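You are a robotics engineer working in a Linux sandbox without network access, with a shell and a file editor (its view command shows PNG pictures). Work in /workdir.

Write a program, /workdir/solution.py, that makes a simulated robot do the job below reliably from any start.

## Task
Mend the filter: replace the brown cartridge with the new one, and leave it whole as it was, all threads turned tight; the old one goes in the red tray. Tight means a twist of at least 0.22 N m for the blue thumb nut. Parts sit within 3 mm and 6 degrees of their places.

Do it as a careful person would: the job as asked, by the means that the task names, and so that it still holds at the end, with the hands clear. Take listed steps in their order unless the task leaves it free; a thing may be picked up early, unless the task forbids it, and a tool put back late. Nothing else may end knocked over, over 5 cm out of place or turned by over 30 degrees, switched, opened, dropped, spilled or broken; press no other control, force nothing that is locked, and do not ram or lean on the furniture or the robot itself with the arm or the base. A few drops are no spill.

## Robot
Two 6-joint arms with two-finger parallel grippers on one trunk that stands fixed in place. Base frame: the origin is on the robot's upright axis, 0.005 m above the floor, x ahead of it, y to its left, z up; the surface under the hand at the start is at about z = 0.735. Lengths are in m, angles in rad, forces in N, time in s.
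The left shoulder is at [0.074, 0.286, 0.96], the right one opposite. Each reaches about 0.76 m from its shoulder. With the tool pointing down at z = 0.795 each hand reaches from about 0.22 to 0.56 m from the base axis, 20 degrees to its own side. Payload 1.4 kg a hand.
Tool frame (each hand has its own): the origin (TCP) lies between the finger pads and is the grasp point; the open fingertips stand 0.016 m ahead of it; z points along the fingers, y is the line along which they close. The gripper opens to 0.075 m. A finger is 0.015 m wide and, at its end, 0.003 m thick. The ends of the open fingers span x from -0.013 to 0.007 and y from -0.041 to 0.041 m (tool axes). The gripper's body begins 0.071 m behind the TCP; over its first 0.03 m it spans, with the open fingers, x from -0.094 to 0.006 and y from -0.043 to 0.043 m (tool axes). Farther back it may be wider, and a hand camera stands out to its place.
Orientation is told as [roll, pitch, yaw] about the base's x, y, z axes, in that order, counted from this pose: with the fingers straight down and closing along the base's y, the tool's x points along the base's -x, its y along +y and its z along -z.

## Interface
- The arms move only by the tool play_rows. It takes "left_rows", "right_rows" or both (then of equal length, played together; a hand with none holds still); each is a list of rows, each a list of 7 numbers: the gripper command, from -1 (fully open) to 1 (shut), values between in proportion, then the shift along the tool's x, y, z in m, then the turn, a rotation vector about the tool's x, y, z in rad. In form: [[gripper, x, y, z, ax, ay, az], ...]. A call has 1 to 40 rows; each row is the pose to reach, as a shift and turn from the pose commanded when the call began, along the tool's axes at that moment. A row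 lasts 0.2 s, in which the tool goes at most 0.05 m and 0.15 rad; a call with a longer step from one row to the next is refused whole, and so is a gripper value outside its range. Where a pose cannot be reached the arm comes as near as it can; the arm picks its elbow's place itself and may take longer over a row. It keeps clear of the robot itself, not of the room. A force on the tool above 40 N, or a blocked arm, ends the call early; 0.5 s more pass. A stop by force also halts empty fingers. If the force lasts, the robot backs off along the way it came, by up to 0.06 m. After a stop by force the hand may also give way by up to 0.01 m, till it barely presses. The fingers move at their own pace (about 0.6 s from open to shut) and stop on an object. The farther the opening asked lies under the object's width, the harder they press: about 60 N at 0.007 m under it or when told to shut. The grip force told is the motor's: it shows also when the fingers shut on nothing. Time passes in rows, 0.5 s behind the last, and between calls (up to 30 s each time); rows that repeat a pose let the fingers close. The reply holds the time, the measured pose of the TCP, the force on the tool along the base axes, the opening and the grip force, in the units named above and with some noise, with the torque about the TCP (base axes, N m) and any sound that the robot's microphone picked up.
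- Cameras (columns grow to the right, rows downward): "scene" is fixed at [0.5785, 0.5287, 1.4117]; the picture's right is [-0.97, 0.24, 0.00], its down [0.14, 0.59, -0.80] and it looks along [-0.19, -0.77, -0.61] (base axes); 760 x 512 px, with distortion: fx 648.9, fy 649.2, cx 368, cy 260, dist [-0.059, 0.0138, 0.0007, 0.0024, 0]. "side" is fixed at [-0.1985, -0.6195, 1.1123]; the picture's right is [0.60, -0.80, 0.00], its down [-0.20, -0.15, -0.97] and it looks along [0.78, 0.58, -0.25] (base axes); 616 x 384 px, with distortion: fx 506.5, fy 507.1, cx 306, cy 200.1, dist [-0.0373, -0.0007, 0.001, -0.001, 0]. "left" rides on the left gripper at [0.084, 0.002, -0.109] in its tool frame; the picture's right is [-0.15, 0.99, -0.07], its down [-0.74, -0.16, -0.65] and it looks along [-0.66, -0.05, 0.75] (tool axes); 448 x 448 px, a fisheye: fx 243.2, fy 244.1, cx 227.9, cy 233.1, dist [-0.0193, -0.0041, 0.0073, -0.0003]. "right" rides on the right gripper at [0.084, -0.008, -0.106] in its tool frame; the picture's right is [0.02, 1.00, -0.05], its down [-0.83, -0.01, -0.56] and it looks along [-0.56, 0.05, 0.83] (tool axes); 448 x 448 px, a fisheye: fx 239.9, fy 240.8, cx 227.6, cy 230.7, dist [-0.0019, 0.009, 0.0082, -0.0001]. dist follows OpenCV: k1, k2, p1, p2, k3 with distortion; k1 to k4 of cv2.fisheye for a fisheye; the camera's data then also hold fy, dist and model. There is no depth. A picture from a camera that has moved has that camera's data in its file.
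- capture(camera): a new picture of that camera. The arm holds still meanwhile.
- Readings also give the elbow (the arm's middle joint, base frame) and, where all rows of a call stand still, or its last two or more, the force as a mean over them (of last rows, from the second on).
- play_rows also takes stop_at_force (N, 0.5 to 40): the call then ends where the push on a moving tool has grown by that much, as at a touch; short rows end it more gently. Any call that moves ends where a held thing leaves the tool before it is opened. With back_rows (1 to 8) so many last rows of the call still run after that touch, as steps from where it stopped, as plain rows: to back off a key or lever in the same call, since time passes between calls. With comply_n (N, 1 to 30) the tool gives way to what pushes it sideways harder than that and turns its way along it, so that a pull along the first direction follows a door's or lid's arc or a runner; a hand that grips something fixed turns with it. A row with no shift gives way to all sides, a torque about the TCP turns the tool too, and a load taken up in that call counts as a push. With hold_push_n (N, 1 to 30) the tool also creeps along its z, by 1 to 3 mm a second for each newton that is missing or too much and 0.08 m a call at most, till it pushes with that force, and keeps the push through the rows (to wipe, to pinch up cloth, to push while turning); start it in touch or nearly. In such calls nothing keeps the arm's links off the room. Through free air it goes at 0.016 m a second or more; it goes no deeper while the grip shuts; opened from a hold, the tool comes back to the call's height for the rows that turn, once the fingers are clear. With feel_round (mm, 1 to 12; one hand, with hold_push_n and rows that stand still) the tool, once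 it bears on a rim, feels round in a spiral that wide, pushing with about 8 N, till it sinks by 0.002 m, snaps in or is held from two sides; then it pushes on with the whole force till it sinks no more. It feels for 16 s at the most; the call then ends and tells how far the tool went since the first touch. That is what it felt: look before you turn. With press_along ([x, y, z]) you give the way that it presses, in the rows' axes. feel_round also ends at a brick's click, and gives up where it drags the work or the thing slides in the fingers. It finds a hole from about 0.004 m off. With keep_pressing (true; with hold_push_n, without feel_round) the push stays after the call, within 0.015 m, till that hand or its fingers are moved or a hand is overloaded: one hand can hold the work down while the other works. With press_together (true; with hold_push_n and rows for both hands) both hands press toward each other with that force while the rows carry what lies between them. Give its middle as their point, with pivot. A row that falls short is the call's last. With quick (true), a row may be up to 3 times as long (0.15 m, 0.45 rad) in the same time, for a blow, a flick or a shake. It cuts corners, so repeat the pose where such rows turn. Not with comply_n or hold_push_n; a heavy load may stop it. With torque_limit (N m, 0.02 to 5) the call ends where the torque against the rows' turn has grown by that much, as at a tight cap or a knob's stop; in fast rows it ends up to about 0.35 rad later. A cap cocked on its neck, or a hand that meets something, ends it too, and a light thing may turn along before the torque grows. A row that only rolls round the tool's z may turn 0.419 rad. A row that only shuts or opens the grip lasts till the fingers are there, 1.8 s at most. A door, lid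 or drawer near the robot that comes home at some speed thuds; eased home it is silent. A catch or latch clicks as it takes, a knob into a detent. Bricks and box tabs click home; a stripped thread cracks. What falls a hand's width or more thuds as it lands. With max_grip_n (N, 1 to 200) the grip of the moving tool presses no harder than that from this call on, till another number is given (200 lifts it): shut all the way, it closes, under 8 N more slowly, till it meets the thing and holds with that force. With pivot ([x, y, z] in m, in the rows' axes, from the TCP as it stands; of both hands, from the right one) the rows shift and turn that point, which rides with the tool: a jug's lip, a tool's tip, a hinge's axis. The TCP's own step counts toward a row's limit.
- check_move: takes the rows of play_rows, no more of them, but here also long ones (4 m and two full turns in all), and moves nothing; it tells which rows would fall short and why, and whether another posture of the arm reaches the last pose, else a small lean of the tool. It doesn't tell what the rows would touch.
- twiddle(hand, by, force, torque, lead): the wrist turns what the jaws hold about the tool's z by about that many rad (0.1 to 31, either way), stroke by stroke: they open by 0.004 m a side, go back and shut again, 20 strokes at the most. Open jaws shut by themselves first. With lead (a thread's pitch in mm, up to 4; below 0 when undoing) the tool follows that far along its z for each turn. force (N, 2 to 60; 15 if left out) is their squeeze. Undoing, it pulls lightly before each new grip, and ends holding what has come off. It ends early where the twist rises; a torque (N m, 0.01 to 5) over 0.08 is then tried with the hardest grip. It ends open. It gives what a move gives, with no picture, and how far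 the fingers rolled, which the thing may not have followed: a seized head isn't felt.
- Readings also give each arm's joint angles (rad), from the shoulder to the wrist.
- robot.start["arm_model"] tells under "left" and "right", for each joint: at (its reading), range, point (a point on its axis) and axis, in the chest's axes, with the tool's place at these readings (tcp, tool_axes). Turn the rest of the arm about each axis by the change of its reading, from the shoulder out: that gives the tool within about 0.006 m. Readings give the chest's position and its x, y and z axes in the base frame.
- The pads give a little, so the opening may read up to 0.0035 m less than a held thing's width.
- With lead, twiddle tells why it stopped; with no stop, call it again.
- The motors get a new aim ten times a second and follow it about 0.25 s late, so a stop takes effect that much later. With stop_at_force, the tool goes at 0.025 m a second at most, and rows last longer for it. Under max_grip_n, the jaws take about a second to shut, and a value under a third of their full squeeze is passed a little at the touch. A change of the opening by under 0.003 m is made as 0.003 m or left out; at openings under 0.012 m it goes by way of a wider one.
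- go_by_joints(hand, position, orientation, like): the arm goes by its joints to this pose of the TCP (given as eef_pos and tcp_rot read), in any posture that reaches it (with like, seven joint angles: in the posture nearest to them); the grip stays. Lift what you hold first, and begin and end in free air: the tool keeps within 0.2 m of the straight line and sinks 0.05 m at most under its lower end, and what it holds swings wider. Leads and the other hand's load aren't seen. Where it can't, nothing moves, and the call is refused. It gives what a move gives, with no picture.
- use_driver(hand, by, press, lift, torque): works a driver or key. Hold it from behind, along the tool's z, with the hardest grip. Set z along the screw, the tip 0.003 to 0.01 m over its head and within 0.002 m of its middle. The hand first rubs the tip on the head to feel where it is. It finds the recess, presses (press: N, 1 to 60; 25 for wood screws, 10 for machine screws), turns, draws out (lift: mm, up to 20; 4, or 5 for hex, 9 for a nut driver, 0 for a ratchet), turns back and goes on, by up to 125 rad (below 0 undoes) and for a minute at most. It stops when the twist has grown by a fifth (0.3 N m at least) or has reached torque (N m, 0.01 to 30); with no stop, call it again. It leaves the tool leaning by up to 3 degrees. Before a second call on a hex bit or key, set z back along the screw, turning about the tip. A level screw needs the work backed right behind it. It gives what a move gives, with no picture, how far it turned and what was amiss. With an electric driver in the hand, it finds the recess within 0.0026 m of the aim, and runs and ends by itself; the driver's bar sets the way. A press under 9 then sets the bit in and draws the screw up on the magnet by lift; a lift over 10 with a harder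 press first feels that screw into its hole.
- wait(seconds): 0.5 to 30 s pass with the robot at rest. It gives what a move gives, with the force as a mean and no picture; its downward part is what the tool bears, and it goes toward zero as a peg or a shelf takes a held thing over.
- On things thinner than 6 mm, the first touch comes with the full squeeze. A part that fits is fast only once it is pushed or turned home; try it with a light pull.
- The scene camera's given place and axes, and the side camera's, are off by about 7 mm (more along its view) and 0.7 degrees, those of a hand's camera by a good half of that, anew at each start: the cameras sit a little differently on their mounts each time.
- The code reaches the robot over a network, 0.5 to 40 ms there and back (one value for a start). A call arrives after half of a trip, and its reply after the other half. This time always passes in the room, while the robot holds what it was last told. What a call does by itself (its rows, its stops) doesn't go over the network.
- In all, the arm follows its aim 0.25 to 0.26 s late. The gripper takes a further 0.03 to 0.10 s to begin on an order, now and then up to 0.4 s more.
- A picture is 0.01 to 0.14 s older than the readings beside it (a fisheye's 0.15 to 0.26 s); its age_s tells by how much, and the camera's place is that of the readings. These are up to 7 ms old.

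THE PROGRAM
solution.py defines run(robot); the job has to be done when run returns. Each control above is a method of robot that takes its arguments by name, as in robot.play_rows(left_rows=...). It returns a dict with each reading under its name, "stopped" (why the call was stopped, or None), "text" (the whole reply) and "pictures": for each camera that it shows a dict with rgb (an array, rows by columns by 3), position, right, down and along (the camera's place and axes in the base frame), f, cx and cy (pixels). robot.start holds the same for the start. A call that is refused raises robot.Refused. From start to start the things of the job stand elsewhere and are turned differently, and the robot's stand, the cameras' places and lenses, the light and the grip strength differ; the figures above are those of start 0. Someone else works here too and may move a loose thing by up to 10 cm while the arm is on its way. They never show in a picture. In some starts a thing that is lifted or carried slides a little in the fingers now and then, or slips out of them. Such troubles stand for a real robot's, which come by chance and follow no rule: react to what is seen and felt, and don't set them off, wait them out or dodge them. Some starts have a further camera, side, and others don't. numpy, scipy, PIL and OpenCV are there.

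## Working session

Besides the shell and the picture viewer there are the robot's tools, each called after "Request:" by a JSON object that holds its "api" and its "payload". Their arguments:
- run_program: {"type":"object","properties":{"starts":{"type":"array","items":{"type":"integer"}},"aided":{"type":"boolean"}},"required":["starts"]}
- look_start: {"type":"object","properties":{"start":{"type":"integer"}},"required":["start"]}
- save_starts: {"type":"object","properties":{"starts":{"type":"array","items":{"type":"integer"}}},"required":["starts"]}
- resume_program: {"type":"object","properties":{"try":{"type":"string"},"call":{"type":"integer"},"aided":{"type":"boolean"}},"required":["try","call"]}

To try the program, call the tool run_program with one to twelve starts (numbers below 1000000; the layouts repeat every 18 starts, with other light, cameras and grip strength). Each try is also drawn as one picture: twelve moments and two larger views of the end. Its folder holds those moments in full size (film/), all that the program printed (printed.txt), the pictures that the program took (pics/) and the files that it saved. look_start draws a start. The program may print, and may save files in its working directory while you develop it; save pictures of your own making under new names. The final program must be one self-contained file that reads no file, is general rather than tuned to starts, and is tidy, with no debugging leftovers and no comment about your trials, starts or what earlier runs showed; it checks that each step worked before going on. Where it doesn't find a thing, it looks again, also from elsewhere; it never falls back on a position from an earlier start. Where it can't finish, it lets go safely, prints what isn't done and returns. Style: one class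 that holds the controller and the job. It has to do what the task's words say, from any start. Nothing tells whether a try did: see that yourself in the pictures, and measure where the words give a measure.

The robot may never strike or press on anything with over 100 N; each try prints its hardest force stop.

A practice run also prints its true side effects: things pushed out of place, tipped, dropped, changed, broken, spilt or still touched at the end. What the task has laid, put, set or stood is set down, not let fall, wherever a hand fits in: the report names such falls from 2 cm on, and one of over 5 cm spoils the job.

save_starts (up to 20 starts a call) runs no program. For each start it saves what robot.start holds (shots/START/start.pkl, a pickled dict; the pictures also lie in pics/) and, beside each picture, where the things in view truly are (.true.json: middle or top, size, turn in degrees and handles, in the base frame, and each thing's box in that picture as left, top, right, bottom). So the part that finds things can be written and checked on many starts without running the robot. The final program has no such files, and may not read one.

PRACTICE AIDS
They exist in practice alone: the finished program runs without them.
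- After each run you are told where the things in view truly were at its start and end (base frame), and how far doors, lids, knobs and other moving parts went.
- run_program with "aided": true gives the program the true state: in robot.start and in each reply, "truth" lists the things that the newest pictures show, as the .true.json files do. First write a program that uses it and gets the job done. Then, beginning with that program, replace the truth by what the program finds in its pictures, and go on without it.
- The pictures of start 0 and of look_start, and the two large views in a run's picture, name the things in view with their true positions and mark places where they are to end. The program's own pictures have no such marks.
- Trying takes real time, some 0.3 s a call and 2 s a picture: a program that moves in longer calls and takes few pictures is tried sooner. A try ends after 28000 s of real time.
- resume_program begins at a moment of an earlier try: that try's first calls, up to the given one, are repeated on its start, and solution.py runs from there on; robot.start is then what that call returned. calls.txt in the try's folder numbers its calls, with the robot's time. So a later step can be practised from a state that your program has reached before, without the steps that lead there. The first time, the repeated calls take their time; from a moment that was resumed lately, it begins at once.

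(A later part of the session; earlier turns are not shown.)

```bash
cd /workdir && wc -l src/*.py && cat src/a_core.py
```

```text
  489 src/a_core.py
  844 src/b_job.py
 1333 total
"""Mend the water filter: strip the stack, swap the cartridge, rebuild it and tighten the nut.

Every part is found by fitting its outline to the hand camera's picture. The same fits give the
camera's seat on the gripper and the offsets of the joint readings.
"""
from contextlib import suppress
from types import SimpleNamespace

import cv2
import numpy as np
from scipy.spatial.transform import Rotation

UP = np.array([0.0, 0.0, 1.0])

# The arms.
SHOULDER = {"left": np.array([0.06, 0.3, 0.96]), "right": np.array([0.06, -0.3, 0.96])}
SHOULDER_OUT, UPPER_ARM, FOREARM, FOREARM_BEND, WRIST_LINK = 0.02, 0.264, 0.2522, 0.2402, 0.074
WRIST = np.array([-0.044, 0.0, -0.1663])
JOINT_LOW = np.array([-2.0, -1.2, 0.5, -1.536, -1.5, -2.06])
JOINT_HIGH = np.array([2.0, 2.0, 3.05, 1.536, 1.5, 2.06])
PLAY = np.array([0.003, 0.007, 0.005, 0.003, 0.004, 0.003])
FINGER_EDGE = np.array([[-0.0302, 0.0, -0.0167], [-0.0063, 0.0, 0.0158], [0.0056, 0.0, 0.016],
                        [0.0064, 0.0025, 0.016], [0.0066, 0.0072, -0.0114], [0.0068, 0.0189, -0.04]])

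# How each material differs from its surroundings, as weights on the logarithms of R, G and B.
WHITE, BLUE, ORANGE, BROWN, BLACK, CLEAR = range(6)
TINT = np.array([[-0.8, 0.0, 1.1], [-0.6, 0.0, 0.6], [1.1, -0.9, 0.0],
                 [0.3, -1.0, 0.0], [-0.5, -0.2, 0.0], [-1.8, -0.4, 2.2]])

# Upright cone pieces: material, x, y, lower radius, lower z, upper radius, upper z.
BASE = [(WHITE, 0, 0, 0.0651, 0.0, 0.0651, 0.0165), (WHITE, 0, 0, 0.0651, 0.0165, 0.056, 0.026)]
BORE = (BLACK, 0, 0, 0.0093, 0.085, 0.0093, 0.0851)
SHAPES = {
    "old cartridge": [(BROWN, 0, 0, 0.0215, 0.0, 0.0215, 0.084), (BROWN, 0, 0, 0.0215, 0.084, 0.0205, 0.085)],
    "new cartridge": [(WHITE, 0, 0, 0.0217, 0.0, 0.0217, 0.084), (WHITE, 0, 0, 0.0217, 0.084, 0.0205, 0.085), BORE],
    "plate": [(ORANGE, 0, 0, 0.0217, 0.0005, 0.0217, 0.0035), (ORANGE, 0, 0, 0.0108, 0.0035, 0.0108, 0.0155)],
    "flask": [(CLEAR, 0, 0, 0.0285, 0.0, 0.0285, 0.102), (CLEAR, 0, 0, 0.0285, 0.102, 0.023, 0.108)],
    "washer": [(BLACK, 0, 0, 0.014, 0.0005, 0.014, 0.0095)],
    "nut": [(BLUE, 0, 0, 0.0081, 0.0, 0.0081, 0.0142), (BLUE, 0, 0, 0.0124, 0.0142, 0.0124, 0.0255)]
    + [(BLUE, 0.0121 * np.cos(a), 0.0121 * np.sin(a), 0.0049, 0.0142, 0.0049, 0.0255)
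       for a in np.arange(6) * np.pi / 3],
}
SEAT = {"old cartridge": 0.026, "new cartridge": 0.026, "plate": 0.111, "flask": 0.026, "washer": 0.134, "nut": 0.144}
ROD_TOP, FILTER_TOP, THREAD_TOP, PITCH = 0.155, 0.176, 0.150, 0.001
CATCH = {"flask": 0.051, "new cartridge": 0.043}
SEATED_WITHIN = {"nut": 0.002, "flask": 0.0065}
SPOUT = np.array([(0.048, 0.07), (0.048, 0.09), (0.048, 0.11), (0.05, 0.13), (0.057, 0.142), (0.067, 0.149),
                  (0.078, 0.15), (0.089, 0.147), (0.1, 0.14), (0.109, 0.128), (0.114, 0.114), (0.116, 0.102)])

# How each part is held: the point of the tool that meets its axis, how high on it, its width and the squeeze.
CARTRIDGE_GRIP = SimpleNamespace(point=np.array([-0.003, 0.0, 0.005]), height=0.074, width=0.0424, squeeze=25)
GRIPS = {
    "old cartridge": CARTRIDGE_GRIP,
    "new cartridge": CARTRIDGE_GRIP,
    "plate": SimpleNamespace(point=np.array([-0.001, 0.0, 0.011]), height=0.0125, width=0.021, squeeze=30),
    "flask": SimpleNamespace(point=np.array([-0.003, 0.0, 0.005]), height=0.092, width=0.0567, squeeze=25),
    "washer": SimpleNamespace(point=np.array([-0.001, 0.0, 0.012]), height=0.0065, width=0.027, squeeze=25),
    "nut": SimpleNamespace(point=np.array([-0.002, 0.0, 0.003]), height=0.02, width=0.0297, squeeze=40),
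}
# The leans between which the wrist rights a fallen part, facing its top or its foot; for short parts and for tall ones.
QUARTER_TURNS = {False: [(-0.64, 0.8), (0.76, -0.68)], True: [(-0.61, 0.96), (0.72, -0.85)]}
OPEN = 0.075
IN_TRAY = 0.05
ATTEMPTS = 5
TIGHT, FIRM = 0.22, 0.4


def spin(vector):
    return Rotation.from_rotvec(vector).as_matrix()


def rotvec(matrix):
    return Rotation.from_matrix(matrix).as_rotvec()


def norm(vectors):
    return np.linalg.norm(vectors, axis=-1)


def unit(vectors):
    return vectors / (norm(vectors)[..., None] + 1e-12)


def wrap(angle, period=2 * np.pi):
    return (angle + period / 2) % period - period / 2


def bearing(vector):
    return np.arctan2(vector[1], vector[0])


def heading(angle):
    return np.array([np.cos(angle), np.sin(angle), 0.0])


def attitude(yaw, lean):
    """Tool axes with level jaws, facing along yaw, the fingers leaning that way from straight down."""
    return spin(yaw * UP) @ spin([0.0, np.pi - lean, 0.0])


def joints_for(side, position, axes):
    """Joint angles for a tool pose; the arm is stretched toward one that is too far."""
    wrist = position + axes @ WRIST - SHOULDER[side]
    swing = bearing(wrist)
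    local = spin(-swing * UP) @ axes
    pitch = np.arctan2(local[0, 2], local[2, 2]) % (2 * np.pi)
    out = norm(wrist[:2]) - SHOULDER_OUT - WRIST_LINK * np.sin(pitch)
    rise = wrist[2] - WRIST_LINK * np.cos(pitch)
    span = np.hypot(out, rise)
    elbow = np.arccos(np.clip((span**2 - UPPER_ARM**2 - FOREARM**2) / (2 * UPPER_ARM * FOREARM), -1, 1))
    lift = np.arctan2(out, rise) - np.arctan2(FOREARM * np.sin(elbow), UPPER_ARM + FOREARM * np.cos(elbow))
    return np.array([swing, lift, elbow + FOREARM_BEND, pitch - lift - elbow - FOREARM_BEND,
                     np.arcsin(local[1, 2]), np.arctan2(-local[1, 0], local[1, 1])])


def pose_for(side, angles):
    """Tool position and axes at these joint angles, and the Jacobian (shift over turn)."""
    swing = spin(angles[0] * UP)
    pitch = angles[1:4].sum()
    slopes = np.array([np.pi / 2, angles[1], angles[1] + angles[2] - FOREARM_BEND, pitch, pitch - np.pi / 2])
    ways = np.c_[np.sin(slopes), 0 * slopes, np.cos(slopes)] @ swing.T
    links = ways * np.array([SHOULDER_OUT, UPPER_ARM, FOREARM, WRIST_LINK, 0.0])[:, None]
    hubs = SHOULDER[side] + np.vstack([np.zeros(3), np.cumsum(links, axis=0)])
    axes = swing @ spin([0.0, pitch, 0.0]) @ spin([-angles[4], 0.0, 0.0]) @ spin(-angles[5] * UP)
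    position = hubs[-1] - axes @ WRIST
    pins = np.array([UP, swing[:, 1], swing[:, 1], swing[:, 1], ways[4], -axes[:, 2]])
    return position, axes, np.vstack([np.cross(pins, position - hubs).T, pins.T])


def stack_shape(stack):
    """The base with these parts on its rod, each at its height; the flask is too faint to count."""
    pieces = [np.array(SHAPES[name]) + [0, 0, 0, 0, high, 0, high] for name, high in stack.items() if name != "flask"]
    return np.vstack([BASE] + pieces)


def length_of(name):
    return SHAPES[name][-1][6]


def middle_of(name, part):
    return part.position + length_of(name) / 2 * part.axes[:, 2]


def is_upright(axes):
    return axes[2, 2] > 0.8


def is_lying(axes):
    return abs(axes[2, 2]) < 0.8


def foot_height(name, axes):
    """How high over the table the foot of a part is when it rests with these axes."""
    rims = np.array(SHAPES[name])[:, 3:].reshape(-1, 2)
    return max(rims @ [norm(axes[:2, 2]), -axes[2, 2]])


def resting_poses(name):
    """The ways in which a part may come to rest: its axes, and its foot from the point of the table under its middle."""
    ways = [np.eye(3)] + [spin([0.0, np.pi, 0.0])] * (name in ("nut", "plate"))
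    for yaw in np.radians(np.arange(0, {"nut": 360, "plate": 0}.get(name, 180), 15)):
        ways.append(spin(yaw * UP) @ spin([0.0, 1.1 if name == "nut" else np.pi / 2, 0.0]) @ spin(np.pi / 6 * UP))
    return [(axes, np.r_[-length_of(name) / 2 * axes[:2, 2], foot_height(name, axes)]) for axes in ways]


def grip_yaws(name, axes):
    """The yaws at which the jaws close squarely on a part with these axes; None where any will do."""
    if is_lying(axes):
        return bearing(axes[:, 2]) + np.array([0.0, np.pi])
    return bearing(axes[:, 0]) + np.arange(6) * np.pi / 3 if name == "nut" else None


def as_if_upright(name, part):
    """The foot of an upright part that would be gripped at the same place as this one."""
    if is_upright(part.axes):
        return part.position
    grip, table = GRIPS[name], part.position[2] - foot_height(name, part.axes)
    hold = part.position + grip.height * part.axes[:, 2]
    return np.r_[hold[:2], max(hold[2], table + 0.019 - grip.point[2]) - grip.height]


def cast(shape, eye, rays):
    """Where along each ray it enters each piece; infinite for a miss."""
    _, x, y, low_r, low_z, top_r, top_z = np.asarray(shape, float).T
    dx, dy, dz = (rays[:, [i]] for i in range(3))
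    dz = np.where(abs(dz) < 1e-9, 1e-9, dz)
    near, far = np.sort([(low_z - eye[2]) / dz, (top_z - eye[2]) / dz], axis=0)
    slope = (top_r - low_r) / (top_z - low_z)
    radius, x, y = low_r + slope * (eye[2] - low_z), eye[0] - x, eye[1] - y
    a, b, c = dx**2 + dy**2 - (slope * dz) ** 2, x * dx + y * dy - radius * slope * dz, x**2 + y**2 - radius**2
    root = b * b - a * c
    wall = (-b - np.sqrt(np.maximum(root, 0))) / a
    through_wall = (root > 0) & (wall >= near) & (wall <= far)
    return np.where((a * near + 2 * b) * near + c <= 0, near, np.where(through_wall, wall, np.inf))


def outline(shape, eye, focal):
    """Points where a material ends as seen from eye, their outward steps of one pixel, and that material."""
    shape = np.asarray(shape, float)
    points, tangents, owners = [], [], []
    for index, (_, x, y, low_r, low_z, top_r, top_z) in enumerate(shape):
        pixel = norm(eye - [x, y, top_z]) / focal
        count = int(np.clip(np.pi * low_r / pixel, 10, 80))
        ring = np.exp(2j * np.pi * np.arange(count) / count)
        for radius, z in ((low_r, low_z), (top_r, top_z)):
            points.append(np.c_[x + radius * ring.real, y + radius * ring.imag, np.full(count, z)])
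            tangents.append(np.c_[-ring.imag, ring.real, np.zeros(count)])
        away = eye[:2] - [x, y]
        radius = low_r + (top_r - low_r) / (top_z - low_z) * (eye[2] - low_z)
        half = np.arccos(np.clip(radius / (norm(away) + 1e-9), -1, 1))
        steps = int((top_z - low_z) / pixel / 4)
        for angle in bearing(away) + np.array([half, -half]):
            start, end = [x, y, low_z] + low_r * heading(angle), [x, y, top_z] + top_r * heading(angle)
            points.append(start + (np.arange(steps)[:, None] + 0.5) / max(steps, 1) * (end - start))
            tangents.append(np.tile(end - start, (steps, 1)))
        owners += [index] * (2 * count + 2 * steps)
    points, owners = np.vstack(points), np.array(owners)
    rays = points - eye
    normals = unit(np.cross(rays, np.vstack(tangents))) * norm(rays)[:, None] / focal
    depth = np.array([cast(shape, eye, rays + side * normals) for side in (0.15, -0.15)])
    own = np.isfinite(depth[:, np.arange(len(points)), owners])
    alike = np.isfinite(depth.min(axis=2)) & (shape[depth.argmin(axis=2), 0] == shape[owners, 0])
    keep = (own[0] != own[1]) & (own == alike).all(axis=0)
    normals[own[0]] *= -1
    return points[keep], normals[keep], shape[owners[keep], 0].astype(int)


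def finger_outline(width, eye, focal):
    """The same for the two fingers, in the tool's frame."""
    points, normals = [], []
    for side in (1, -1):
        corners = (FINGER_EDGE + [0, width / 2, 0]) * [1, side, 1]
        for start, end in zip(corners, corners[1:]):
            line = start + np.linspace(0.15, 0.85, 8)[:, None] * (end - start)
            points.append(line)
            normals.append(side * unit(np.cross(end - start, line - eye)) * norm(line - eye)[:, None] / focal)
    points = np.vstack(points)
    return points, np.vstack(normals), np.full(len(points), BLACK)


def flask_outline(eye, focal):
    """The same for the flask, of which only the mouth and the two faces of the far shoulder are sharp."""
    bend = np.array([0.021, 0.101])
    outward = unit(np.array([eye[2] - bend[1], norm(eye[:2]) + bend[0]]))
    points, normals = [], []
    for radius, z, half, side, count in ((0.0283, 0, 0, 1, 26), (0.025, 0, np.pi, -1, 30),
                                         (*bend + 0.004 * outward, np.pi, 1, 10), (*bend + 0.0068 * outward, np.pi, 1, 30)):
        out = np.array([heading(bearing(eye) + half + angle) for angle in np.linspace(-0.95, 0.95, count)])
        points.append(radius * out + z * UP)
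        normals.append(side * unit(np.cross(points[-1] - eye, np.cross(UP, out))) * norm(points[-1] - eye)[:, None] / focal)
    points = np.vstack(points)
    return points, np.vstack(normals), np.full(len(points), CLEAR)


def make_view(picture):
    """A hand camera's picture, made ready for measuring."""
    rgb = cv2.GaussianBlur(np.asarray(picture["rgb"], np.float32), (0, 0), 0.6)
    left, _, right = np.linalg.svd(np.array([picture["right"], picture["down"], picture["along"]], float).T)
    clear = cv2.erode((rgb.max(axis=2) > 8).astype(np.float32), np.ones((7, 7)), borderValue=0)
    return SimpleNamespace(
        rgb=rgb, log=np.log(rgb + 12), clear=clear, eye=np.array(picture["position"], float), axes=left @ right,
        focal=np.array([picture["f"], picture.get("fy", picture["f"])]),
        centre=np.array([picture["cx"], picture["cy"]]), bend=np.r_[picture["dist"][3::-1], 1.0])


def project(view, points):
    local = (points - view.eye) @ view.axes
    off_axis = norm(local[..., :2]) + 1e-12
    angle = np.minimum(np.arctan2(off_axis, local[..., 2]), 1.4)
    return local[..., :2] * (angle * np.polyval(view.bend, angle**2) / off_axis)[..., None] * view.focal + view.centre


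def sample(image, pixels):
    grid = np.asarray(pixels, np.float32).reshape(len(pixels), -1, 2)
    values = cv2.remap(image, grid, None, cv2.INTER_LINEAR, borderMode=cv2.BORDER_REPLICATE)
    return values.reshape(pixels.shape[:-1] + image.shape[2:])


def hide_gripper(view, position, axes, width):
    """Marks the pixels that show the gripper as not to be measured."""
    root = np.array([[-0.09, 0, -0.06], [0.005, 0, -0.06], [0.005, 0.028, -0.06]])
    hulls = [(hull + [0, width / 2, 0]) * [1, side, 1] for side in (1, -1)
             for hull in (FINGER_EDGE[:5], np.vstack([FINGER_EDGE[[0, 1, 4, 5]], root]))]
    hulls.append(np.array([(x, y, z) for x in (0.006, -0.094) for y in (-0.06, 0.06) for z in (-0.058, -0.1)]))
    mask = np.zeros(view.clear.shape, np.uint8)
    for hull in hulls:
        cv2.fillConvexPoly(mask, cv2.convexHull(project(view, position + hull @ axes.T).round().astype(np.int32)), 1)
    mask[int(0.82 * len(mask)):] = 1
    view.clear[cv2.dilate(mask, cv2.getStructuringElement(cv2.MORPH_ELLIPSE, (7, 7))) > 0] = 0


def edge_offsets(view, pixels, normals, tints, reach):
    """For each outline point, how far outward the nearest edge of the right colours lies, and its contrast."""
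    steps = np.arange(-reach - 1, reach + 1.01, 0.25)
    line = pixels[:, None] + steps[None, :, None] * normals[:, None]
    rgb, steps = sample(view.rgb, line), steps[4:-4]
    fall = (rgb[:, :-8] - rgb[:, 8:]) / (rgb.mean(axis=1, keepdims=True) + 12)
    response = np.einsum("ijk,ik->ij", fall, tints)
    best = (response * (1 - 0.3 * (steps / max(reach, 4)) ** 2)).argmax(axis=1)
    peak = response[np.arange(len(best)), best]
    weight = np.maximum(response - 0.6 * peak[:, None], 0) * (abs(steps - steps[best, None]) < 1.6) + 1e-9
    inside = (best > 0) & (best < len(steps) - 1)
    return (weight * steps).sum(axis=1) / weight.sum(axis=1), np.where(inside, peak, 0)


def trace(view, shape, position, axes):
    """A shape's outline in a view: points, pixels, outward normals and materials. A number stands for the fingers."""
    eye, focal = (view.eye - position) @ axes, view.focal[0]
    if shape is SHAPES["flask"] and is_upright(axes):
        points, steps, materials = flask_outline(eye, focal)
    else:
        points, steps, materials = (finger_outline if np.isscalar(shape) else outline)(shape, eye, focal)
    points = position + points @ axes.T
    pixels = project(view, points)
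    return points, pixels, unit(project(view, points + steps @ axes.T) - pixels), materials


def align(view, shape, position, axes, spread, reaches=(5, 3, 2, 2), usable=None):
    """Refines a pose, whose covariance (shift, turn) is spread, until the outline lies on the picture's edges."""
    prior = np.linalg.inv(spread)
    fit = SimpleNamespace(position=position, axes=axes, quality=0.0, knowledge=np.zeros((6, 6)))
    for reach in reaches:
        points, pixels, normals, materials = trace(view, shape, fit.position, fit.axes)
        seen = sample(view.clear, pixels) > 0.9
        if usable:
            seen &= usable(points, materials)
        if seen.sum() < 10:
            fit.quality = 0.0
            return fit
        points, pixels, normals, materials = points[seen], pixels[seen], normals[seen], materials[seen]
        offsets, contrast = edge_offsets(view, pixels, normals, TINT[materials], reach)
        slopes = ((project(view, points + 1e-5 * np.eye(3)[:, None]) - pixels) * normals).sum(axis=2).T / 1e-5
        slopes = np.c_[slopes, np.cross(points - fit.position, slopes)]
        pull = prior @ np.r_[position - fit.position, rotvec(axes @ fit.axes.T)]
        step = np.zeros(6)
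        for tolerance in (0.6, 0.4, 0.3, 0.25):
            misfit = (offsets - slopes @ step) / (tolerance * reach)
            weighted = slopes * ((np.clip(contrast / 0.12, 0, 1) / (1 + misfit**2) / (0.25 * reach)) ** 2)[:, None]
            fit.knowledge = slopes.T @ weighted
            step = np.linalg.solve(fit.knowledge + prior, weighted.T @ offsets + pull)
        fit.position, fit.axes = fit.position + step[:3], spin(step[3:]) @ fit.axes
        fit.pixels, fit.materials = pixels, materials
        fit.matched = (abs(offsets - slopes @ step) < 0.9) & (contrast > 0.05)
        fit.quality = fit.matched.mean()
    return fit


def scan(view, shape, middle, axes, radius):
    """The best place for a shape on the level plane within a square round middle, and its score from 0 to 1."""
    points, pixels, normals, materials = trace(view, shape, middle, axes)
    pick = slice(None, None, max(1, len(points) // 90))
    points, pixels, normals, materials = points[pick], pixels[pick], normals[pick], materials[pick]
    step = max(1.5 * norm(points - view.eye).mean() / view.focal[0], radius / 60)
    ticks = np.linspace(-radius, radius, 2 * int(radius / step) + 3)
    shifts = np.stack(np.meshgrid(ticks, ticks), axis=-1).reshape(-1, 2)
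    slopes = (project(view, points + 1e-4 * np.eye(3)[:2, None]) - pixels) / 1e-4
    moved = (pixels[:, None] + shifts @ slopes.transpose(1, 0, 2)).astype(np.float32)
    normals = 1.7 * normals[:, None].astype(np.float32)
    fall = sample(view.log, moved - normals) - sample(view.log, moved + normals)
    votes = np.clip(np.einsum("ijk,ik->ij", fall, TINT[materials]) / 0.25, -0.5, 1)
    weights = np.bincount(materials)[materials] ** -0.5
    seen = sample(view.clear, moved) * weights[:, None] / weights.sum()
    scores = (votes * seen).sum(axis=0) / np.maximum(seen.sum(axis=0), 0.7)
    return middle + np.r_[shifts[scores.argmax()], 0], scores.max()


def spread(shift, turn, axes=np.eye(3)):
    """Covariance of a pose from its standard deviations along and about these axes."""
    frame = np.kron(np.eye(2), axes)
    return frame @ np.diag(np.r_[np.ones(3) * shift, np.ones(3) * turn] ** 2) @ frame.T


def search(view, shape, middle, radius, axes=np.eye(3)):
    """Likely places of a shape within radius of middle, the best first, each with its score."""
    count = int(np.ceil(radius / 0.04))
    ticks = (2 * np.arange(count) + 1 - count) * radius / count
    tiles = middle + np.array([(x, y, 0) for x in ticks for y in ticks if np.hypot(x, y) < radius + 0.02])
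    tiles = tiles[unit(tiles - view.eye) @ view.axes[:, 2] > 0.5]
    return sorted((scan(view, shape, tile, axes, radius / count) for tile in tiles), key=lambda found: -found[1])


def flask_tint(view, middle, axes):
    """How much clear plastic lies in the line of sight to this cross-section of the flask."""
    ring = np.array([0.014 * heading(angle) for angle in np.arange(12) * np.pi / 6])
    return np.median(sample(view.log, project(view, middle + ring @ axes.T)) @ TINT[CLEAR])


def level_grid(middle, radius, step):
    ticks = np.arange(-radius, radius + step / 2, step)
    return middle + np.stack([*np.meshgrid(ticks, ticks), np.zeros((len(ticks), len(ticks)))], axis=-1)


def spout_direction(sightings):
    """The direction in which thin streaks follow the spout's curve, from (view, filter fit) pairs."""
    angles = np.radians(np.arange(0, 360, 2))
    knots = np.arange(len(SPOUT))
    out, high = (np.interp(np.arange(0, knots[-1], 0.25), knots, column) for column in SPOUT.T)
    curves = np.array([out[:, None] * heading(angle) + high[:, None] * UP for angle in angles])
    votes, counts = 0.0, 0.5
    for view, fit in sightings:
        pixels = project(view, fit.position + curves @ fit.axes.T)
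        across = unit(np.gradient(pixels, axis=1))[..., ::-1] * [1, -1]
        across *= 0.004 * view.focal[0] / norm(fit.position + curves - view.eye)[..., None]
        left, right = (sample(view.log, pixels + 2.5 * side * across) for side in (1, -1))
        inner = np.array([sample(view.log, pixels + side * across) for side in (-0.8, -0.4, 0, 0.4, 0.8)])
        streak = np.minimum(norm(inner - left), norm(inner - right)).mean(axis=0) - 0.5 * norm(left - right)
        seen = sample(view.clear, pixels)
        votes, counts = votes + seen * np.clip(streak, 0, 0.12), counts + seen
    return angles[np.sqrt(votes / counts).sum(axis=1).argmax()]


def bare_table(views, middle, things):
    """Points of the table round middle, and how far each lies from an edge or from anything that is not bare table."""
    grid = level_grid(middle, 0.45, 0.01)
    near = abs(norm(grid - middle) - 0.12) < 0.03
    votes, slopes, counts = np.zeros(near.shape), np.zeros((2, *grid.shape)), np.full(near.shape, 0.1)
    for view in views:
        pixels = project(view, grid)
        seen, colour = sample(view.clear, pixels) > 0.9, sample(cv2.blur(view.log, (3, 3)), pixels)
        if (seen & near).sum() > 30:
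            change = colour - np.median(colour[seen & near], axis=0)
            light = change.mean(axis=2)
            alike = (norm(change - light[..., None]) < 0.11 + 0.15 * abs(light)) & (abs(light) < 0.65)
            votes += seen * np.where(alike, 1.0, -0.8)
            seen = cv2.erode(seen.astype(np.uint8), np.ones((3, 3)))
            slopes += seen[..., None] * np.clip(np.gradient(change - 0.65 * light[..., None], axis=(0, 1)), -0.07, 0.07)
            counts += seen
    edges = np.hypot(*norm(slopes)) / counts > 0.052
    bare = (votes > 0) & ~edges
    for way in map(heading, np.radians(np.arange(120, 240, 1.5))):
        steps = ((grid @ way - max(things @ way)) / 0.01).clip(0).astype(int)
        square = norm(way[0] * slopes[1] + way[1] * slopes[0]) > 0.97 * np.hypot(*norm(slopes))
        lengths = np.bincount(steps[edges & square & (steps > 11)], minlength=1)
        if lengths.max() > 25:
            bare &= steps < lengths.argmax()
    room = 0.01 * cv2.distanceTransform(np.pad(bare, 1).astype(np.uint8), cv2.DIST_L2, 5)[1:-1, 1:-1]
    patches = cv2.connectedComponents((room > 0.025).astype(np.uint8))[1]
    return grid, room * np.isin(patches, patches[near & (patches > 0)])


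def red_tray(view, middle, radius):
    """The middle of the red tray's underside, if the view shows most of it within radius of middle."""
    step = 0.004
    grid = level_grid(middle, radius, step)
    pixels = project(view, grid + 0.022 * UP)
    red, green, blue = np.moveaxis(sample(view.log, pixels), -1, 0)
    seen, redness = sample(view.clear, pixels) > 0.9, red - green
    best, tray = 0.25, None
    for least in (0.35, 0.45, 0.55, 0.65):
        mask = cv2.morphologyEx((seen & (redness > least) & (green - blue < 0.7 * redness)).astype(np.uint8),
                                cv2.MORPH_OPEN, np.ones((3, 3)))
        mask = cv2.morphologyEx(mask, cv2.MORPH_CLOSE, np.ones((9, 9)))
        for patch in cv2.findContours(mask, cv2.RETR_EXTERNAL, cv2.CHAIN_APPROX_SIMPLE)[0]:
            centre, sides, _ = cv2.minAreaRect(patch)
            if min(sides) * step > 0.1 and max(sides) * step < 0.2:
                inside = cv2.fillPoly(np.zeros_like(mask), [patch], 1)
                around = cv2.dilate(inside, np.ones((15, 15))) - inside
                if (seen & (around > 0)).sum() > 0.4 * around.sum():
                    contrast = np.median(redness[seen & (inside > 0)]) - np.median(redness[seen & (around > 0)])
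                    merit = contrast * cv2.contourArea(patch) / np.prod(sides)
                    if merit > best:
                        best, tray = merit, grid[0, 0] + step * np.r_[centre, 0]
    return tray


def most_seen(sightings, within):
    """Of (merit, place) pairs, how many agree at most, and the best place among those."""
    counts = [sum(norm(place - other) < within for _, other in sightings) for _, place in sightings]
    count, (_, place) = max(zip(counts, sightings), key=lambda entry: (entry[0], entry[1][0]))
    return count, place


def gripper_points(width):
    """Points on the outside of the gripper and its camera, in the tool's frame."""
    z = np.linspace(-0.06, 0.016, 14)
    front = np.interp(z, [-0.06, -0.035, -0.017, 0.016], [-0.088, -0.048, -0.03, -0.006])
    thick = np.interp(z, [-0.06, -0.011, 0.016], [0.026, 0.007, 0.003])
    fingers = [np.c_[0.007 + share * (front - 0.007), side * (width / 2 + layer * thick), z]
               for share in np.linspace(0, 1, 7) for layer in (0, 1) for side in (1, -1)]
    body = [(x, y, -0.07) for x in np.linspace(-0.094, 0.006, 9) for y in np.linspace(-0.05, 0.05, 9)]
    wrist = [WRIST * [1, 1, 0] + 0.05 * heading(angle) - depth * UP for angle in range(6) for depth in (0.11, 0.15, 0.19)]
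    camera = [(x, y, -0.095) for x in np.linspace(0.02, 0.11, 7) for y in (-0.02, 0.0, 0.02)]
    return np.vstack(fingers + [body, wrist, camera])


def clearance(points, posts):
    """The least gap between these points and upright posts (x, y, radius, top)."""
    sideways = norm(points[:, None, :2] - posts[:, :2]) - posts[:, 2]
    return np.maximum(sideways, points[:, [2]] - posts[:, 3]).min()
```

```bash
cd /workdir && sed -n 1,420p src/b_job.py
```

```text
class FilterJob:
    """Controller and job. Poses are those of the working arm, with its joint offsets put right."""

    def __init__(self, robot):
        self.robot = robot
        self.arms = {side: SimpleNamespace(side=side, bias=np.zeros(6), slack=np.zeros(6), jaws=-1.0,
                                           camera=None, camera_quality=0.0) for side in SHOULDER}
        self.arm = self.arms["left"]
        self.stack = {name: height for name, height in SEAT.items() if name != "new cartridge"}
        self.places = {}
        self.fallen = {}
        self.held = None
        self.spout = 0.0
        self.table = None
        self.read(robot.start)

    # Moving

    def read(self, reply):
        for side, arm in self.arms.items():
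            axes = Rotation.from_euler("xyz", reply[side + "_tcp_rot"]).as_matrix() @ attitude(0, 0)
            arm.angles = joints_for(side, np.array(reply[side + "_eef_pos"]), axes)
            arm.position, arm.axes, _ = pose_for(side, arm.angles + arm.bias)
            arm.width = reply[side + "_gripper_width"]
            arm.twist = reply[side + "_moment"][2]

    def play(self, poses, touching=False, trim=None, **options):
        """Plays one row per pose (None holds still) and tells whether the call was stopped.

        Each joint is led by its friction's play, or by trim where that is given. What then remains of
        the miss is taken as sag and made up for in the next move, unless the hand is touching something.
        """
        arm = self.arm
        angles, lead, aim = arm.angles, np.clip(arm.slack, -PLAY, PLAY), arm.angles + arm.slack
        origin, frame, _ = pose_for(arm.side, aim)
        rows = []
        for pose in poses:
            if pose is not None:
                goal = joints_for(arm.side, *pose) - arm.bias
                angles, lead = goal, np.clip(lead + 3 * (goal - angles), -PLAY, PLAY)
                aim = angles + (lead if trim is None else trim)
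            position, axes, _ = pose_for(arm.side, aim)
            rows.append(np.r_[arm.jaws, (position - origin) @ frame, rotvec(frame.T @ axes)].tolist())
        reply = self.robot.play_rows(**{arm.side + "_rows": rows}, **options)
        self.read(reply)
        arm.slack = np.zeros(6) if reply["stopped"] else aim - arm.angles
        if not touching:
            arm.slack = np.clip(arm.slack, -PLAY, PLAY)
        if self.held and arm.width < 0.4 * self.held.width:
            name, foot, self.held = self.held.name, self.held_foot(), None
            if name not in self.stack:
                self.places[name] = np.r_[foot[:2], self.places["filter"][2]]
            raise RuntimeError(f"the {name} slipped out of the fingers")
        return bool(reply["stopped"])

    def margin(self, position, axes):
        """How far the joints stay from their limits in this pose."""
        angles = joints_for(self.arm.side, position, axes) - np.outer([0, 1], self.arm.bias)
        return min((angles - JOINT_LOW).min(), (JOINT_HIGH - angles).min())

    def within_reach(self, position, axes):
        """These axes, leaned away from the shoulder as far as the position needs."""
        hinge = np.cross(heading(self.facing(position)), UP)
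        choices = [spin(lean * hinge) @ axes for lean in np.arange(0, 0.9, 0.02)]
        return next((choice for choice in choices if self.margin(position, choice) > 0.04), axes)

    def facing(self, position):
        return bearing(position - SHOULDER[self.arm.side])

    def move(self, position, axes=None, pace=0.035, leaning=False, touching=False):
        """Goes straight to a pose; leaning lets the tool tilt where the way is out of reach."""
        arm = self.arm
        start, frame = arm.position, arm.axes
        axes = frame if axes is None else axes
        swing = np.diff([wrap(bearing(tool[:, 1]) - np.pi / 2 - self.facing(at)) + self.facing(at)
                         for at, tool in ((start, frame), (position, axes))])[0]
        rest = rotvec(spin(-swing * UP) @ axes @ frame.T)
        shares = np.linspace(0, 1, 2 + int(max(norm(position - start) / 0.04, abs(swing) / 0.3)))[1:]
        poses = [(start, frame)]
        for share in shares:
            at, tool = start + share * (position - start), spin(share * swing * UP) @ spin(share * rest) @ frame
            before, turned = poses[-1]
            turn = rotvec((self.within_reach(at, tool) if leaning else tool) @ turned.T)
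            count = int(max(norm(at - before) / pace, norm(turn) / 0.11)) + 1
            parts = np.r_[1:count, count - np.array([0.5, 0.15, 0.0] if share == 1 else [0.0])] / count
            poses += [(before + part * (at - before), spin(part * turn) @ turned) for part in parts]
        for first in range(1, len(poses), 39):
            if self.play(poses[first:first + 39] + [None], touching):
                self.play([None] * 5, touching=True)
                raise RuntimeError("the arm met something on its way")

    def travel(self, position, axes):
        """Goes to a pose over the top of everything on the table."""
        hang = GRIPS[self.held.name].height + 0.015 if self.held else 0.02
        level = self.places["filter"][2] + FILTER_TOP + hang + 0.015
        here = self.arm.position
        if here[2] < level - 0.01:
            self.move(np.r_[here[:2], level], leaning=True)
        self.move(np.r_[position[:2], max(level, position[2])], axes, pace=0.041, leaning=True)
        if position[2] < level:
            self.move(position, axes, leaning=True)

    def set_jaws(self, width, squeeze=40):
        self.arm.jaws = float(np.clip(1 - 2 * width / OPEN, -1, 1))
        self.play([None] * 2, touching=True, max_grip_n=squeeze)

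    def settle(self, goal, tolerance, tries=4):
        """Moves to the pose that goal measures, until a new measurement agrees."""
        for _ in range(tries):
            position, axes = goal()
            miss = (position - self.arm.position) * [1, 1, 0.7]
            if norm(miss) < tolerance and norm(rotvec(axes @ self.arm.axes.T)) < 0.015 + 6 * tolerance:
                break
            self.move(position, axes, pace=0.015)
        return position, axes

    def lower(self, position, axes, depth):
        """Sinks from a pose in small steps, by depth at most; tells whether something came to bear the hand.

        The two joints with the least friction steer the held part back onto its line after each step.
        """
        arm, offset = self.arm, self.held.position / 2 if self.held else np.zeros(3)
        down = joints_for(arm.side, position - 0.005 * UP, axes) - joints_for(arm.side, position, axes)
        trim = np.clip(np.clip(arm.slack, -PLAY, PLAY) + 3 * down, -PLAY, PLAY)
        heights = [arm.position[2]] * 2
        for sunk in np.arange(0.002, depth + self.give() + 0.006, 0.002):
            self.play([(position - sunk * UP, axes)], touching=True, trim=trim)
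            heights.append(arm.position[2])
            if heights[-1] - position[2] + sunk > self.give() and heights[-3] - heights[-1] < 0.0016:
                return True
            miss = position + axes @ offset - arm.position - arm.axes @ offset
            slopes = pose_for(arm.side, arm.angles + arm.bias)[2][:2, [0, 3]]
            trim[[0, 3]] = np.clip(trim[[0, 3]] + 0.7 * np.linalg.solve(slopes, miss[:2]), -0.012, 0.012)
        return False

    def give(self):
        """How far the aim must lie under the hand for a push of a few newtons."""
        return 0.012 * norm((self.arm.position - SHOULDER[self.arm.side])[:2])

    def rub(self, position, axes, radius):
        """Circles round a pose under a light push, so that the held part can find its way onto what it rests on."""
        middle = np.r_[position[:2], self.arm.position[2] - self.give() - 0.001]
        radii = radius * np.r_[np.linspace(0, 1, 20), np.linspace(1, 0, 8)]
        self.play([(middle + out * heading(row), axes) for row, out in enumerate(radii)] + [None], touching=True)

    def stand_by(self):
        """Takes the hand up and out to its own side."""
        arm = self.arm
        outward = 0.9 * np.sign(SHOULDER[arm.side][1])
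        self.move(np.r_[arm.position[:2], max(arm.position[2], 1.0)], leaning=True)
        self.move(SHOULDER[arm.side] + 0.3 * heading(outward) + 0.07 * UP, attitude(outward, 0.3), 0.041, leaning=True)

    # Seeing

    def look(self):
        """A picture from the working hand. With open jaws it also tells how the camera sits on the gripper."""
        arm = self.arm
        view = make_view(self.robot.capture(camera=arm.side)["pictures"][arm.side])
        if arm.camera_quality < 0.96 and arm.width > 0.07:
            position, axes, _ = pose_for(arm.side, arm.angles)
            fit = align(view, arm.width, position, axes, spread(0.005, 0.004), (14, 10, 6, 4, 2, 2))
            if fit.quality >= arm.camera_quality:
                arm.camera, arm.camera_quality = ((view.eye - fit.position) @ fit.axes, fit.axes.T @ view.axes), fit.quality
        view.eye, view.axes = arm.position + arm.axes @ arm.camera[0], arm.axes @ arm.camera[1]
        hide_gripper(view, arm.position, arm.axes, arm.width)
        return view

    def look_from(self, target, height, yaw=0.0, lean=0.3):
        """A picture of target from a pose this high above it, with it clear of the fingers."""
        yaw += self.facing(target)
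        position = target + height * UP - height * np.tan(lean + 0.1) * heading(yaw)
        way = (position - SHOULDER[self.arm.side]) * [1, 1, 0]
        self.travel(position + unit(way) * (np.clip(norm(way), 0.27, 0.55) - norm(way)), attitude(yaw, lean))
        return self.look()

    def shape_of(self, name):
        return stack_shape(self.stack) if name == "filter" else SHAPES[name]

    def refine(self, view, name, position, axes, doubt, reaches=(5, 3, 2, 2)):
        """Fits the filter or a part that is near this pose."""
        def usable(points, materials):
            return (materials == WHITE) | ((points[:, 2] > position[2] + 0.045) & (materials != BLUE))

        guesses = [(position, axes @ spin(turn * UP)) for turn in np.radians([0, 15, 30, 45] if name == "nut" else [0])]
        if name == "flask" and is_upright(axes):
            guesses = [(position + depth * unit(position - view.eye), axes) for depth in (0, 0.003, -0.003, 0.006, -0.006)]
            reaches = (2, 2, 2)
        fits = [align(view, self.shape_of(name), *guess, doubt, reaches, usable if name == "filter" else None) for guess in guesses]
        return max(fits, key=lambda fit: fit.quality)

    def spot(self, view, name, middle, radius, tilt=0.007, axes=None):
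        """The fit of something that rests on the table within radius of middle, or None."""
        axes = self.fallen.get(name, np.eye(3)) if axes is None else axes
        fallen = not is_upright(axes)
        doubt = spread([0.01, 0.01, 0.003 + tilt / 4], [tilt, tilt, 0.3 if name == "nut" or fallen else 0.001])
        least = 0.55 if name in ("flask", "filter") or radius < 0.03 else 0.7
        for position, score in search(view, self.shape_of(name), middle, radius, axes)[:3]:
            if score > 0.25:
                fit = self.refine(view, name, position, axes, doubt, (8, 5, 3, 2, 2) if name == "filter" else (4, 3, 2, 2))
                fit.score = score
                if fit.quality > (1.15 - score if fallen else least):
                    return fit
        return None

    def locate(self, name, view=None):
        """Where the filter or a part on the table stands now; if it has gone, it is sought from above."""
        view, known = view or self.look(), self.places[name]
        fit = self.spot(view, name, known, 0.02) or self.spot(view, name, known, 0.13)
        for yaw in (0.0, 0.6, -0.6):
            fit = fit or self.spot(self.look_from(known, 0.3, yaw), name, known, 0.16)
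        if fit is None:
            raise RuntimeError(f"the {name} is not to be seen")
        self.places[name] = fit.position
        return fit

    def sight(self, name):
        """The pose of a part that is on the filter or on the table."""
        if name not in self.stack:
            return self.locate(name)
        view = self.look()
        base = self.locate("filter", view)
        seat = SimpleNamespace(position=base.position + self.stack[name] * base.axes[:, 2], axes=base.axes, rise=0.0)
        if name == "flask":
            return seat
        doubt = spread([0.0006, 0.0006, 0.004], [0.007, 0.007, 0.3 if name == "nut" else 0.001])
        fit = self.refine(view, name, seat.position + (name == "nut") * 0.003 * UP, np.eye(3), doubt)
        fit.rise = (fit.position - seat.position)[2]
        return fit if fit.quality > 0.5 or name == "nut" else seat

    def watch(self, view):
        """Measures how far the held part has slid or swung in the fingers since they closed."""
        arm, held = self.arm, self.held
        if held.name in self.fallen:
            return
        shape, hinge = SHAPES[held.name], arm.axes[:, 1]
        pads = arm.position + arm.axes @ GRIPS[held.name].point
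        hang, axes = arm.position + arm.axes @ held.first[0] - pads, arm.axes @ held.first[1]
        lever = np.block([[np.eye(3), np.cross(np.eye(3), hang).T], [np.zeros((3, 3)), np.eye(3)]])
        play = 0.0004 if held.name == "flask" else 0.001
        doubt = lever @ spread([0.0004, play, 0.002], [0.02, 0.006, 0.03], spin(bearing(hinge) * UP)) @ lever.T
        guesses = [(slide, swing) for slide in (0.0, 0.003, 0.006, 0.009) for swing in (0.0, 0.06, -0.06)]
        best, merit = None, 0.5
        for slide, swing in guesses:
            if merit > 0.85:
                break
            turn = spin(swing * hinge)
            fit = align(view, shape, pads + turn @ (hang - slide * axes[:, 2]), turn @ axes, doubt,
                        (2, 2, 2) if held.name == "flask" else (4, 3, 2, 2))
            if fit.quality - 0.12 * bool(slide or swing) > merit:
                best, merit = fit, fit.quality - 0.12 * bool(slide or swing)
        if best:
            held.position, held.axes = (best.position - arm.position) @ arm.axes, arm.axes.T @ best.axes

    def calibrate(self, name):
        """Learns the offsets of the joint readings from several views of one upright thing."""
        arm = self.arm
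        doubt = np.diag(np.repeat([0.015, 0.06, 0.1], 3) ** 2)
        tilt, sightings = 0.07, []
        for height, yaw, lean in ((0.3, 0, 0.3), (0.26, 0.8, 0.35), (0.24, 0.5, 0.05), (0.24, -0.5, 0.05),
                                  (0.26, -0.8, 0.35), (0.24, 0, 0.5)):
            view = self.look_from(self.places[name], height, yaw, lean)
            fit = self.spot(view, name, self.places[name], 0.13, tilt)
            if fit is None:
                continue
            miss = np.r_[self.places[name] - fit.position, np.cross(fit.axes[:, 2], UP)[:2]]
            if norm(miss[:2]) > 0.02:
                doubt[6:8, 6:8] += 0.01 * np.eye(2)
            shift, turn = np.split(pose_for(arm.side, arm.angles + arm.bias)[2], 2)
            slopes = np.block([[shift + np.cross(turn.T, fit.position - arm.position).T, -np.eye(3)], [turn[:2], np.zeros((2, 3))]])
            noise = 2 * np.linalg.inv(fit.knowledge + 100 * np.eye(6)) + spread(0.0015, 0.004)
            gain = doubt @ slopes.T @ np.linalg.inv(slopes @ doubt @ slopes.T + noise[:5, :5])
            doubt = doubt - gain @ slopes @ doubt
            arm.bias, self.places[name] = arm.bias + gain[:6] @ miss, self.places[name] + gain[6:] @ miss
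            arm.position, arm.axes, _ = pose_for(arm.side, arm.angles + arm.bias)
            sightings.append((view, fit))
        if len(sightings) < 3:
            raise RuntimeError(f"the {name} is not to be seen clearly")
        arm.camera_quality = 1.0
        return sightings

    def find_filter(self):
        """Looks over the table with both hands, and sets the nearer arm to work."""
        found = []
        for yaw in (0.0, -0.6, 0.6):
            for self.arm in self.arms.values():
                shoulder = SHOULDER[self.arm.side]
                self.move(shoulder + [0.29, -0.1 * shoulder[1], 0.09], attitude(yaw * np.sign(shoulder[1]), 0.35), leaning=True)
                found.append(self.spot(self.look(), "filter", shoulder + [0.4, 0.0, -0.225], 0.45, 0.07))
            found = [fit for fit in found if fit and fit.quality > 0.65]
            if found:
                break
        else:
            raise RuntimeError("the filter is not to be seen")
        self.places["filter"] = max(found, key=lambda fit: fit.matched.sum()).position
        near, self.arm = sorted(self.arms.values(), key=lambda arm: norm(self.places["filter"] - SHOULDER[arm.side]))
        self.stand_by()
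        self.arm = near

    def survey(self):
        """Finds the filter, its spout, the new cartridge, the tray and the bare table between them."""
        self.find_filter()
        sightings = self.calibrate("filter")
        self.spout = spout_direction(sightings)
        middle, shoulder = self.places["filter"], SHOULDER[self.arm.side]
        views, cartridges, trays = [view for view, _ in sightings[2:]], [], []
        for index, (swing, out) in enumerate(((0.6, 0.33), (0, 0.33), (-0.6, 0.33), (-0.4, 0.48), (0.4, 0.48), (1.0, 0.36), (-1.0, 0.36))):
            yaw = self.facing(middle) + swing
            self.travel(np.r_[shoulder[:2], middle[2] + 0.3] + out * heading(yaw), attitude(yaw, 0.45))
            views.append(self.look())
            cartridge, tray = self.spot(views[-1], "new cartridge", middle, 0.45), red_tray(views[-1], middle, 0.8)
            if cartridge and cartridge.score > 0.55 and norm(cartridge.position - middle) > 0.07:
                cartridges.append((cartridge.score, cartridge.position))
            if tray is not None:
                trays.append((-norm(tray - views[-1].eye), tray))
            if index >= 2 and cartridges and trays and min(most_seen(cartridges, 0.02)[0], most_seen(trays, 0.05)[0]) > 1:
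                break
        if not cartridges or not trays:
            raise RuntimeError("the red tray is not to be seen" if cartridges else "the new cartridge is not to be seen")
        self.places["new cartridge"], self.places["tray"] = most_seen(cartridges, 0.02)[1], most_seen(trays, 0.05)[1]
        self.table = bare_table(views, middle, np.array([middle, self.places["tray"]]))

    # Planning

    def posts(self, without):
        """Everything on the table but this part, as upright posts."""
        base = self.places["filter"]
        posts = [(*base[:2], 0.066, base[2] + 0.03)]
        posts += [(*(base + out * heading(self.spout))[:2], 0.005, base[2] + high + 0.005) for out, high in SPOUT[3:]]
        if without not in self.stack:
            posts.append((*base[:2], 0.03, base[2] + FILTER_TOP))
        for name, place in self.places.items():
            if name == "tray" and without != "old cartridge":
                posts.append((*place[:2], 0.1, place[2] + 0.03))
            elif name in SHAPES and name != without:
                posts.append((*place[:2], max(0.022, GRIPS[name].width / 2), place[2] + length_of(name)))
        return np.array(posts)

    def at_rod(self, foot):
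        return norm((foot - self.places["filter"])[:2]) < 0.025

    def grip_pose(self, name, foot, yaw, lean):
        axes = attitude(yaw, lean)
        return foot + GRIPS[name].height * UP - axes @ GRIPS[name].point, axes

    def best_yaw(self, name, foot, leans, yaws=None, offset=np.zeros(3)):
        """The cost and the yaw of the best way to hold a part whose foot is here, at one lean or at each of several.

        The offset, which turns with the hand, is that from the part's usual grip.
        """
        base = self.places["filter"]
        on_rod = self.at_rod(foot)
        posts = self.posts(name)
        posts = posts[norm(posts[:, :2] - foot[:2]) > 0.02]
        rise = base[2] + ROD_TOP + 0.015 - foot[2] if on_rod else 0.03
        points = gripper_points(min(OPEN, GRIPS[name].width + 0.018))
        ahead, choices = self.facing(foot), []
        for yaw in ahead + (np.radians(np.arange(-100, 101, 10)) if yaws is None else wrap(yaws - ahead)):
            poses = [self.grip_pose(name, foot + spin(yaw * UP) @ offset, yaw, lean) for lean in np.atleast_1d(leans)]
            margin = min(self.margin(position + lift * UP, axes) for position, axes in poses for lift in (0, rise))
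            hand = np.vstack([position + points @ axes.T for position, axes in poses])
            gap = min(clearance(hand, posts), hand[:, 0].min() - 0.165)
            cost = 0.25 * abs(yaw - ahead) + 5 * max(0.15 - margin, 0) + 60 * max(0.04 - margin, 0)
            choices.append((cost + 60 * max((0.012 if on_rod else 0.025) - gap, 0) + 600 * max(0.005 - gap, 0), yaw))
        return min(choices)

    def best_grip(self, name, foot, goal=None):
        """Cost, yaw and lean for taking a part at foot, so that it can also be stood at goal."""
        choices = []
        for lean in np.radians(np.arange(-15, 56 if GRIPS[name].height > 0.05 else 36, 5)):
            cost, yaw = self.best_yaw(name, foot, lean)
            if goal is not None:
                cost += self.best_yaw(name, goal, lean)[0]
            choices.append((cost + abs(lean - 0.12), yaw, lean))
        return min(choices)

    def free_spot(self, name, leans, wish, offset=np.zeros(3)):
        """A place on bare table, near wish, where the hand has room to stand this part, and the yaw for it."""
        grid, room = (array.reshape(-1, *array.shape[2:]) for array in self.table)
        out = norm((grid - SHOULDER[self.arm.side])[:, :2])
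        cost = norm(grid - wish) + 1.5 * np.maximum(abs(out - 0.39) - 0.04, 0) + 6 * np.maximum(0.075 - room, 0)
        for other, place in self.places.items():
            apart = {"filter": 0.15, "tray": 0.15}.get(other, 0.14 if name == "flask" and "cartridge" in other else 0.08)
            cost += 20 * np.maximum(apart - norm((grid - place)[:, :2]), 0)
        cost[room < 0.04] = np.inf
        choices = []
        while np.isfinite(cost.min()) and len(choices) < 30:
            spot = grid[cost.argmin()]
            effort, yaw = self.best_yaw(name, spot, leans, offset=offset)
            choices.append((cost.min() + 0.3 * effort, spot, yaw))
            cost[norm(grid - spot) < 0.035] = np.inf
        if not choices:
            raise RuntimeError(f"there is no room on the table for the {name}")
        return min(choices, key=lambda choice: choice[0])[1:]

    # Handling

    def held_lean(self):
        """The lean of the tool at which the held part is upright."""
        return np.arctan2(-self.held.axes[0, 2], -self.held.axes[2, 2])

    def held_foot(self):
        return self.arm.position + self.arm.axes @ self.held.position

    def carry_pose(self, foot, yaw):
        axes = attitude(yaw, self.held_lean())
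        return foot - axes @ self.held.position, axes

    def close_on(self, name, yaw, lean, heights):
        """Comes down over a part by sight, through these heights, and grips it. Tells whether it is held."""
        arm, grip = self.arm, GRIPS[name]
        part = None

        def goal():
            nonlocal part
            if height > 0.01 or name not in self.fallen:
                part = self.sight(name)
            yaws = grip_yaws(name, part.axes)
            turn = 0.0 if yaws is None else min(wrap(yaws - yaw), key=abs)
```

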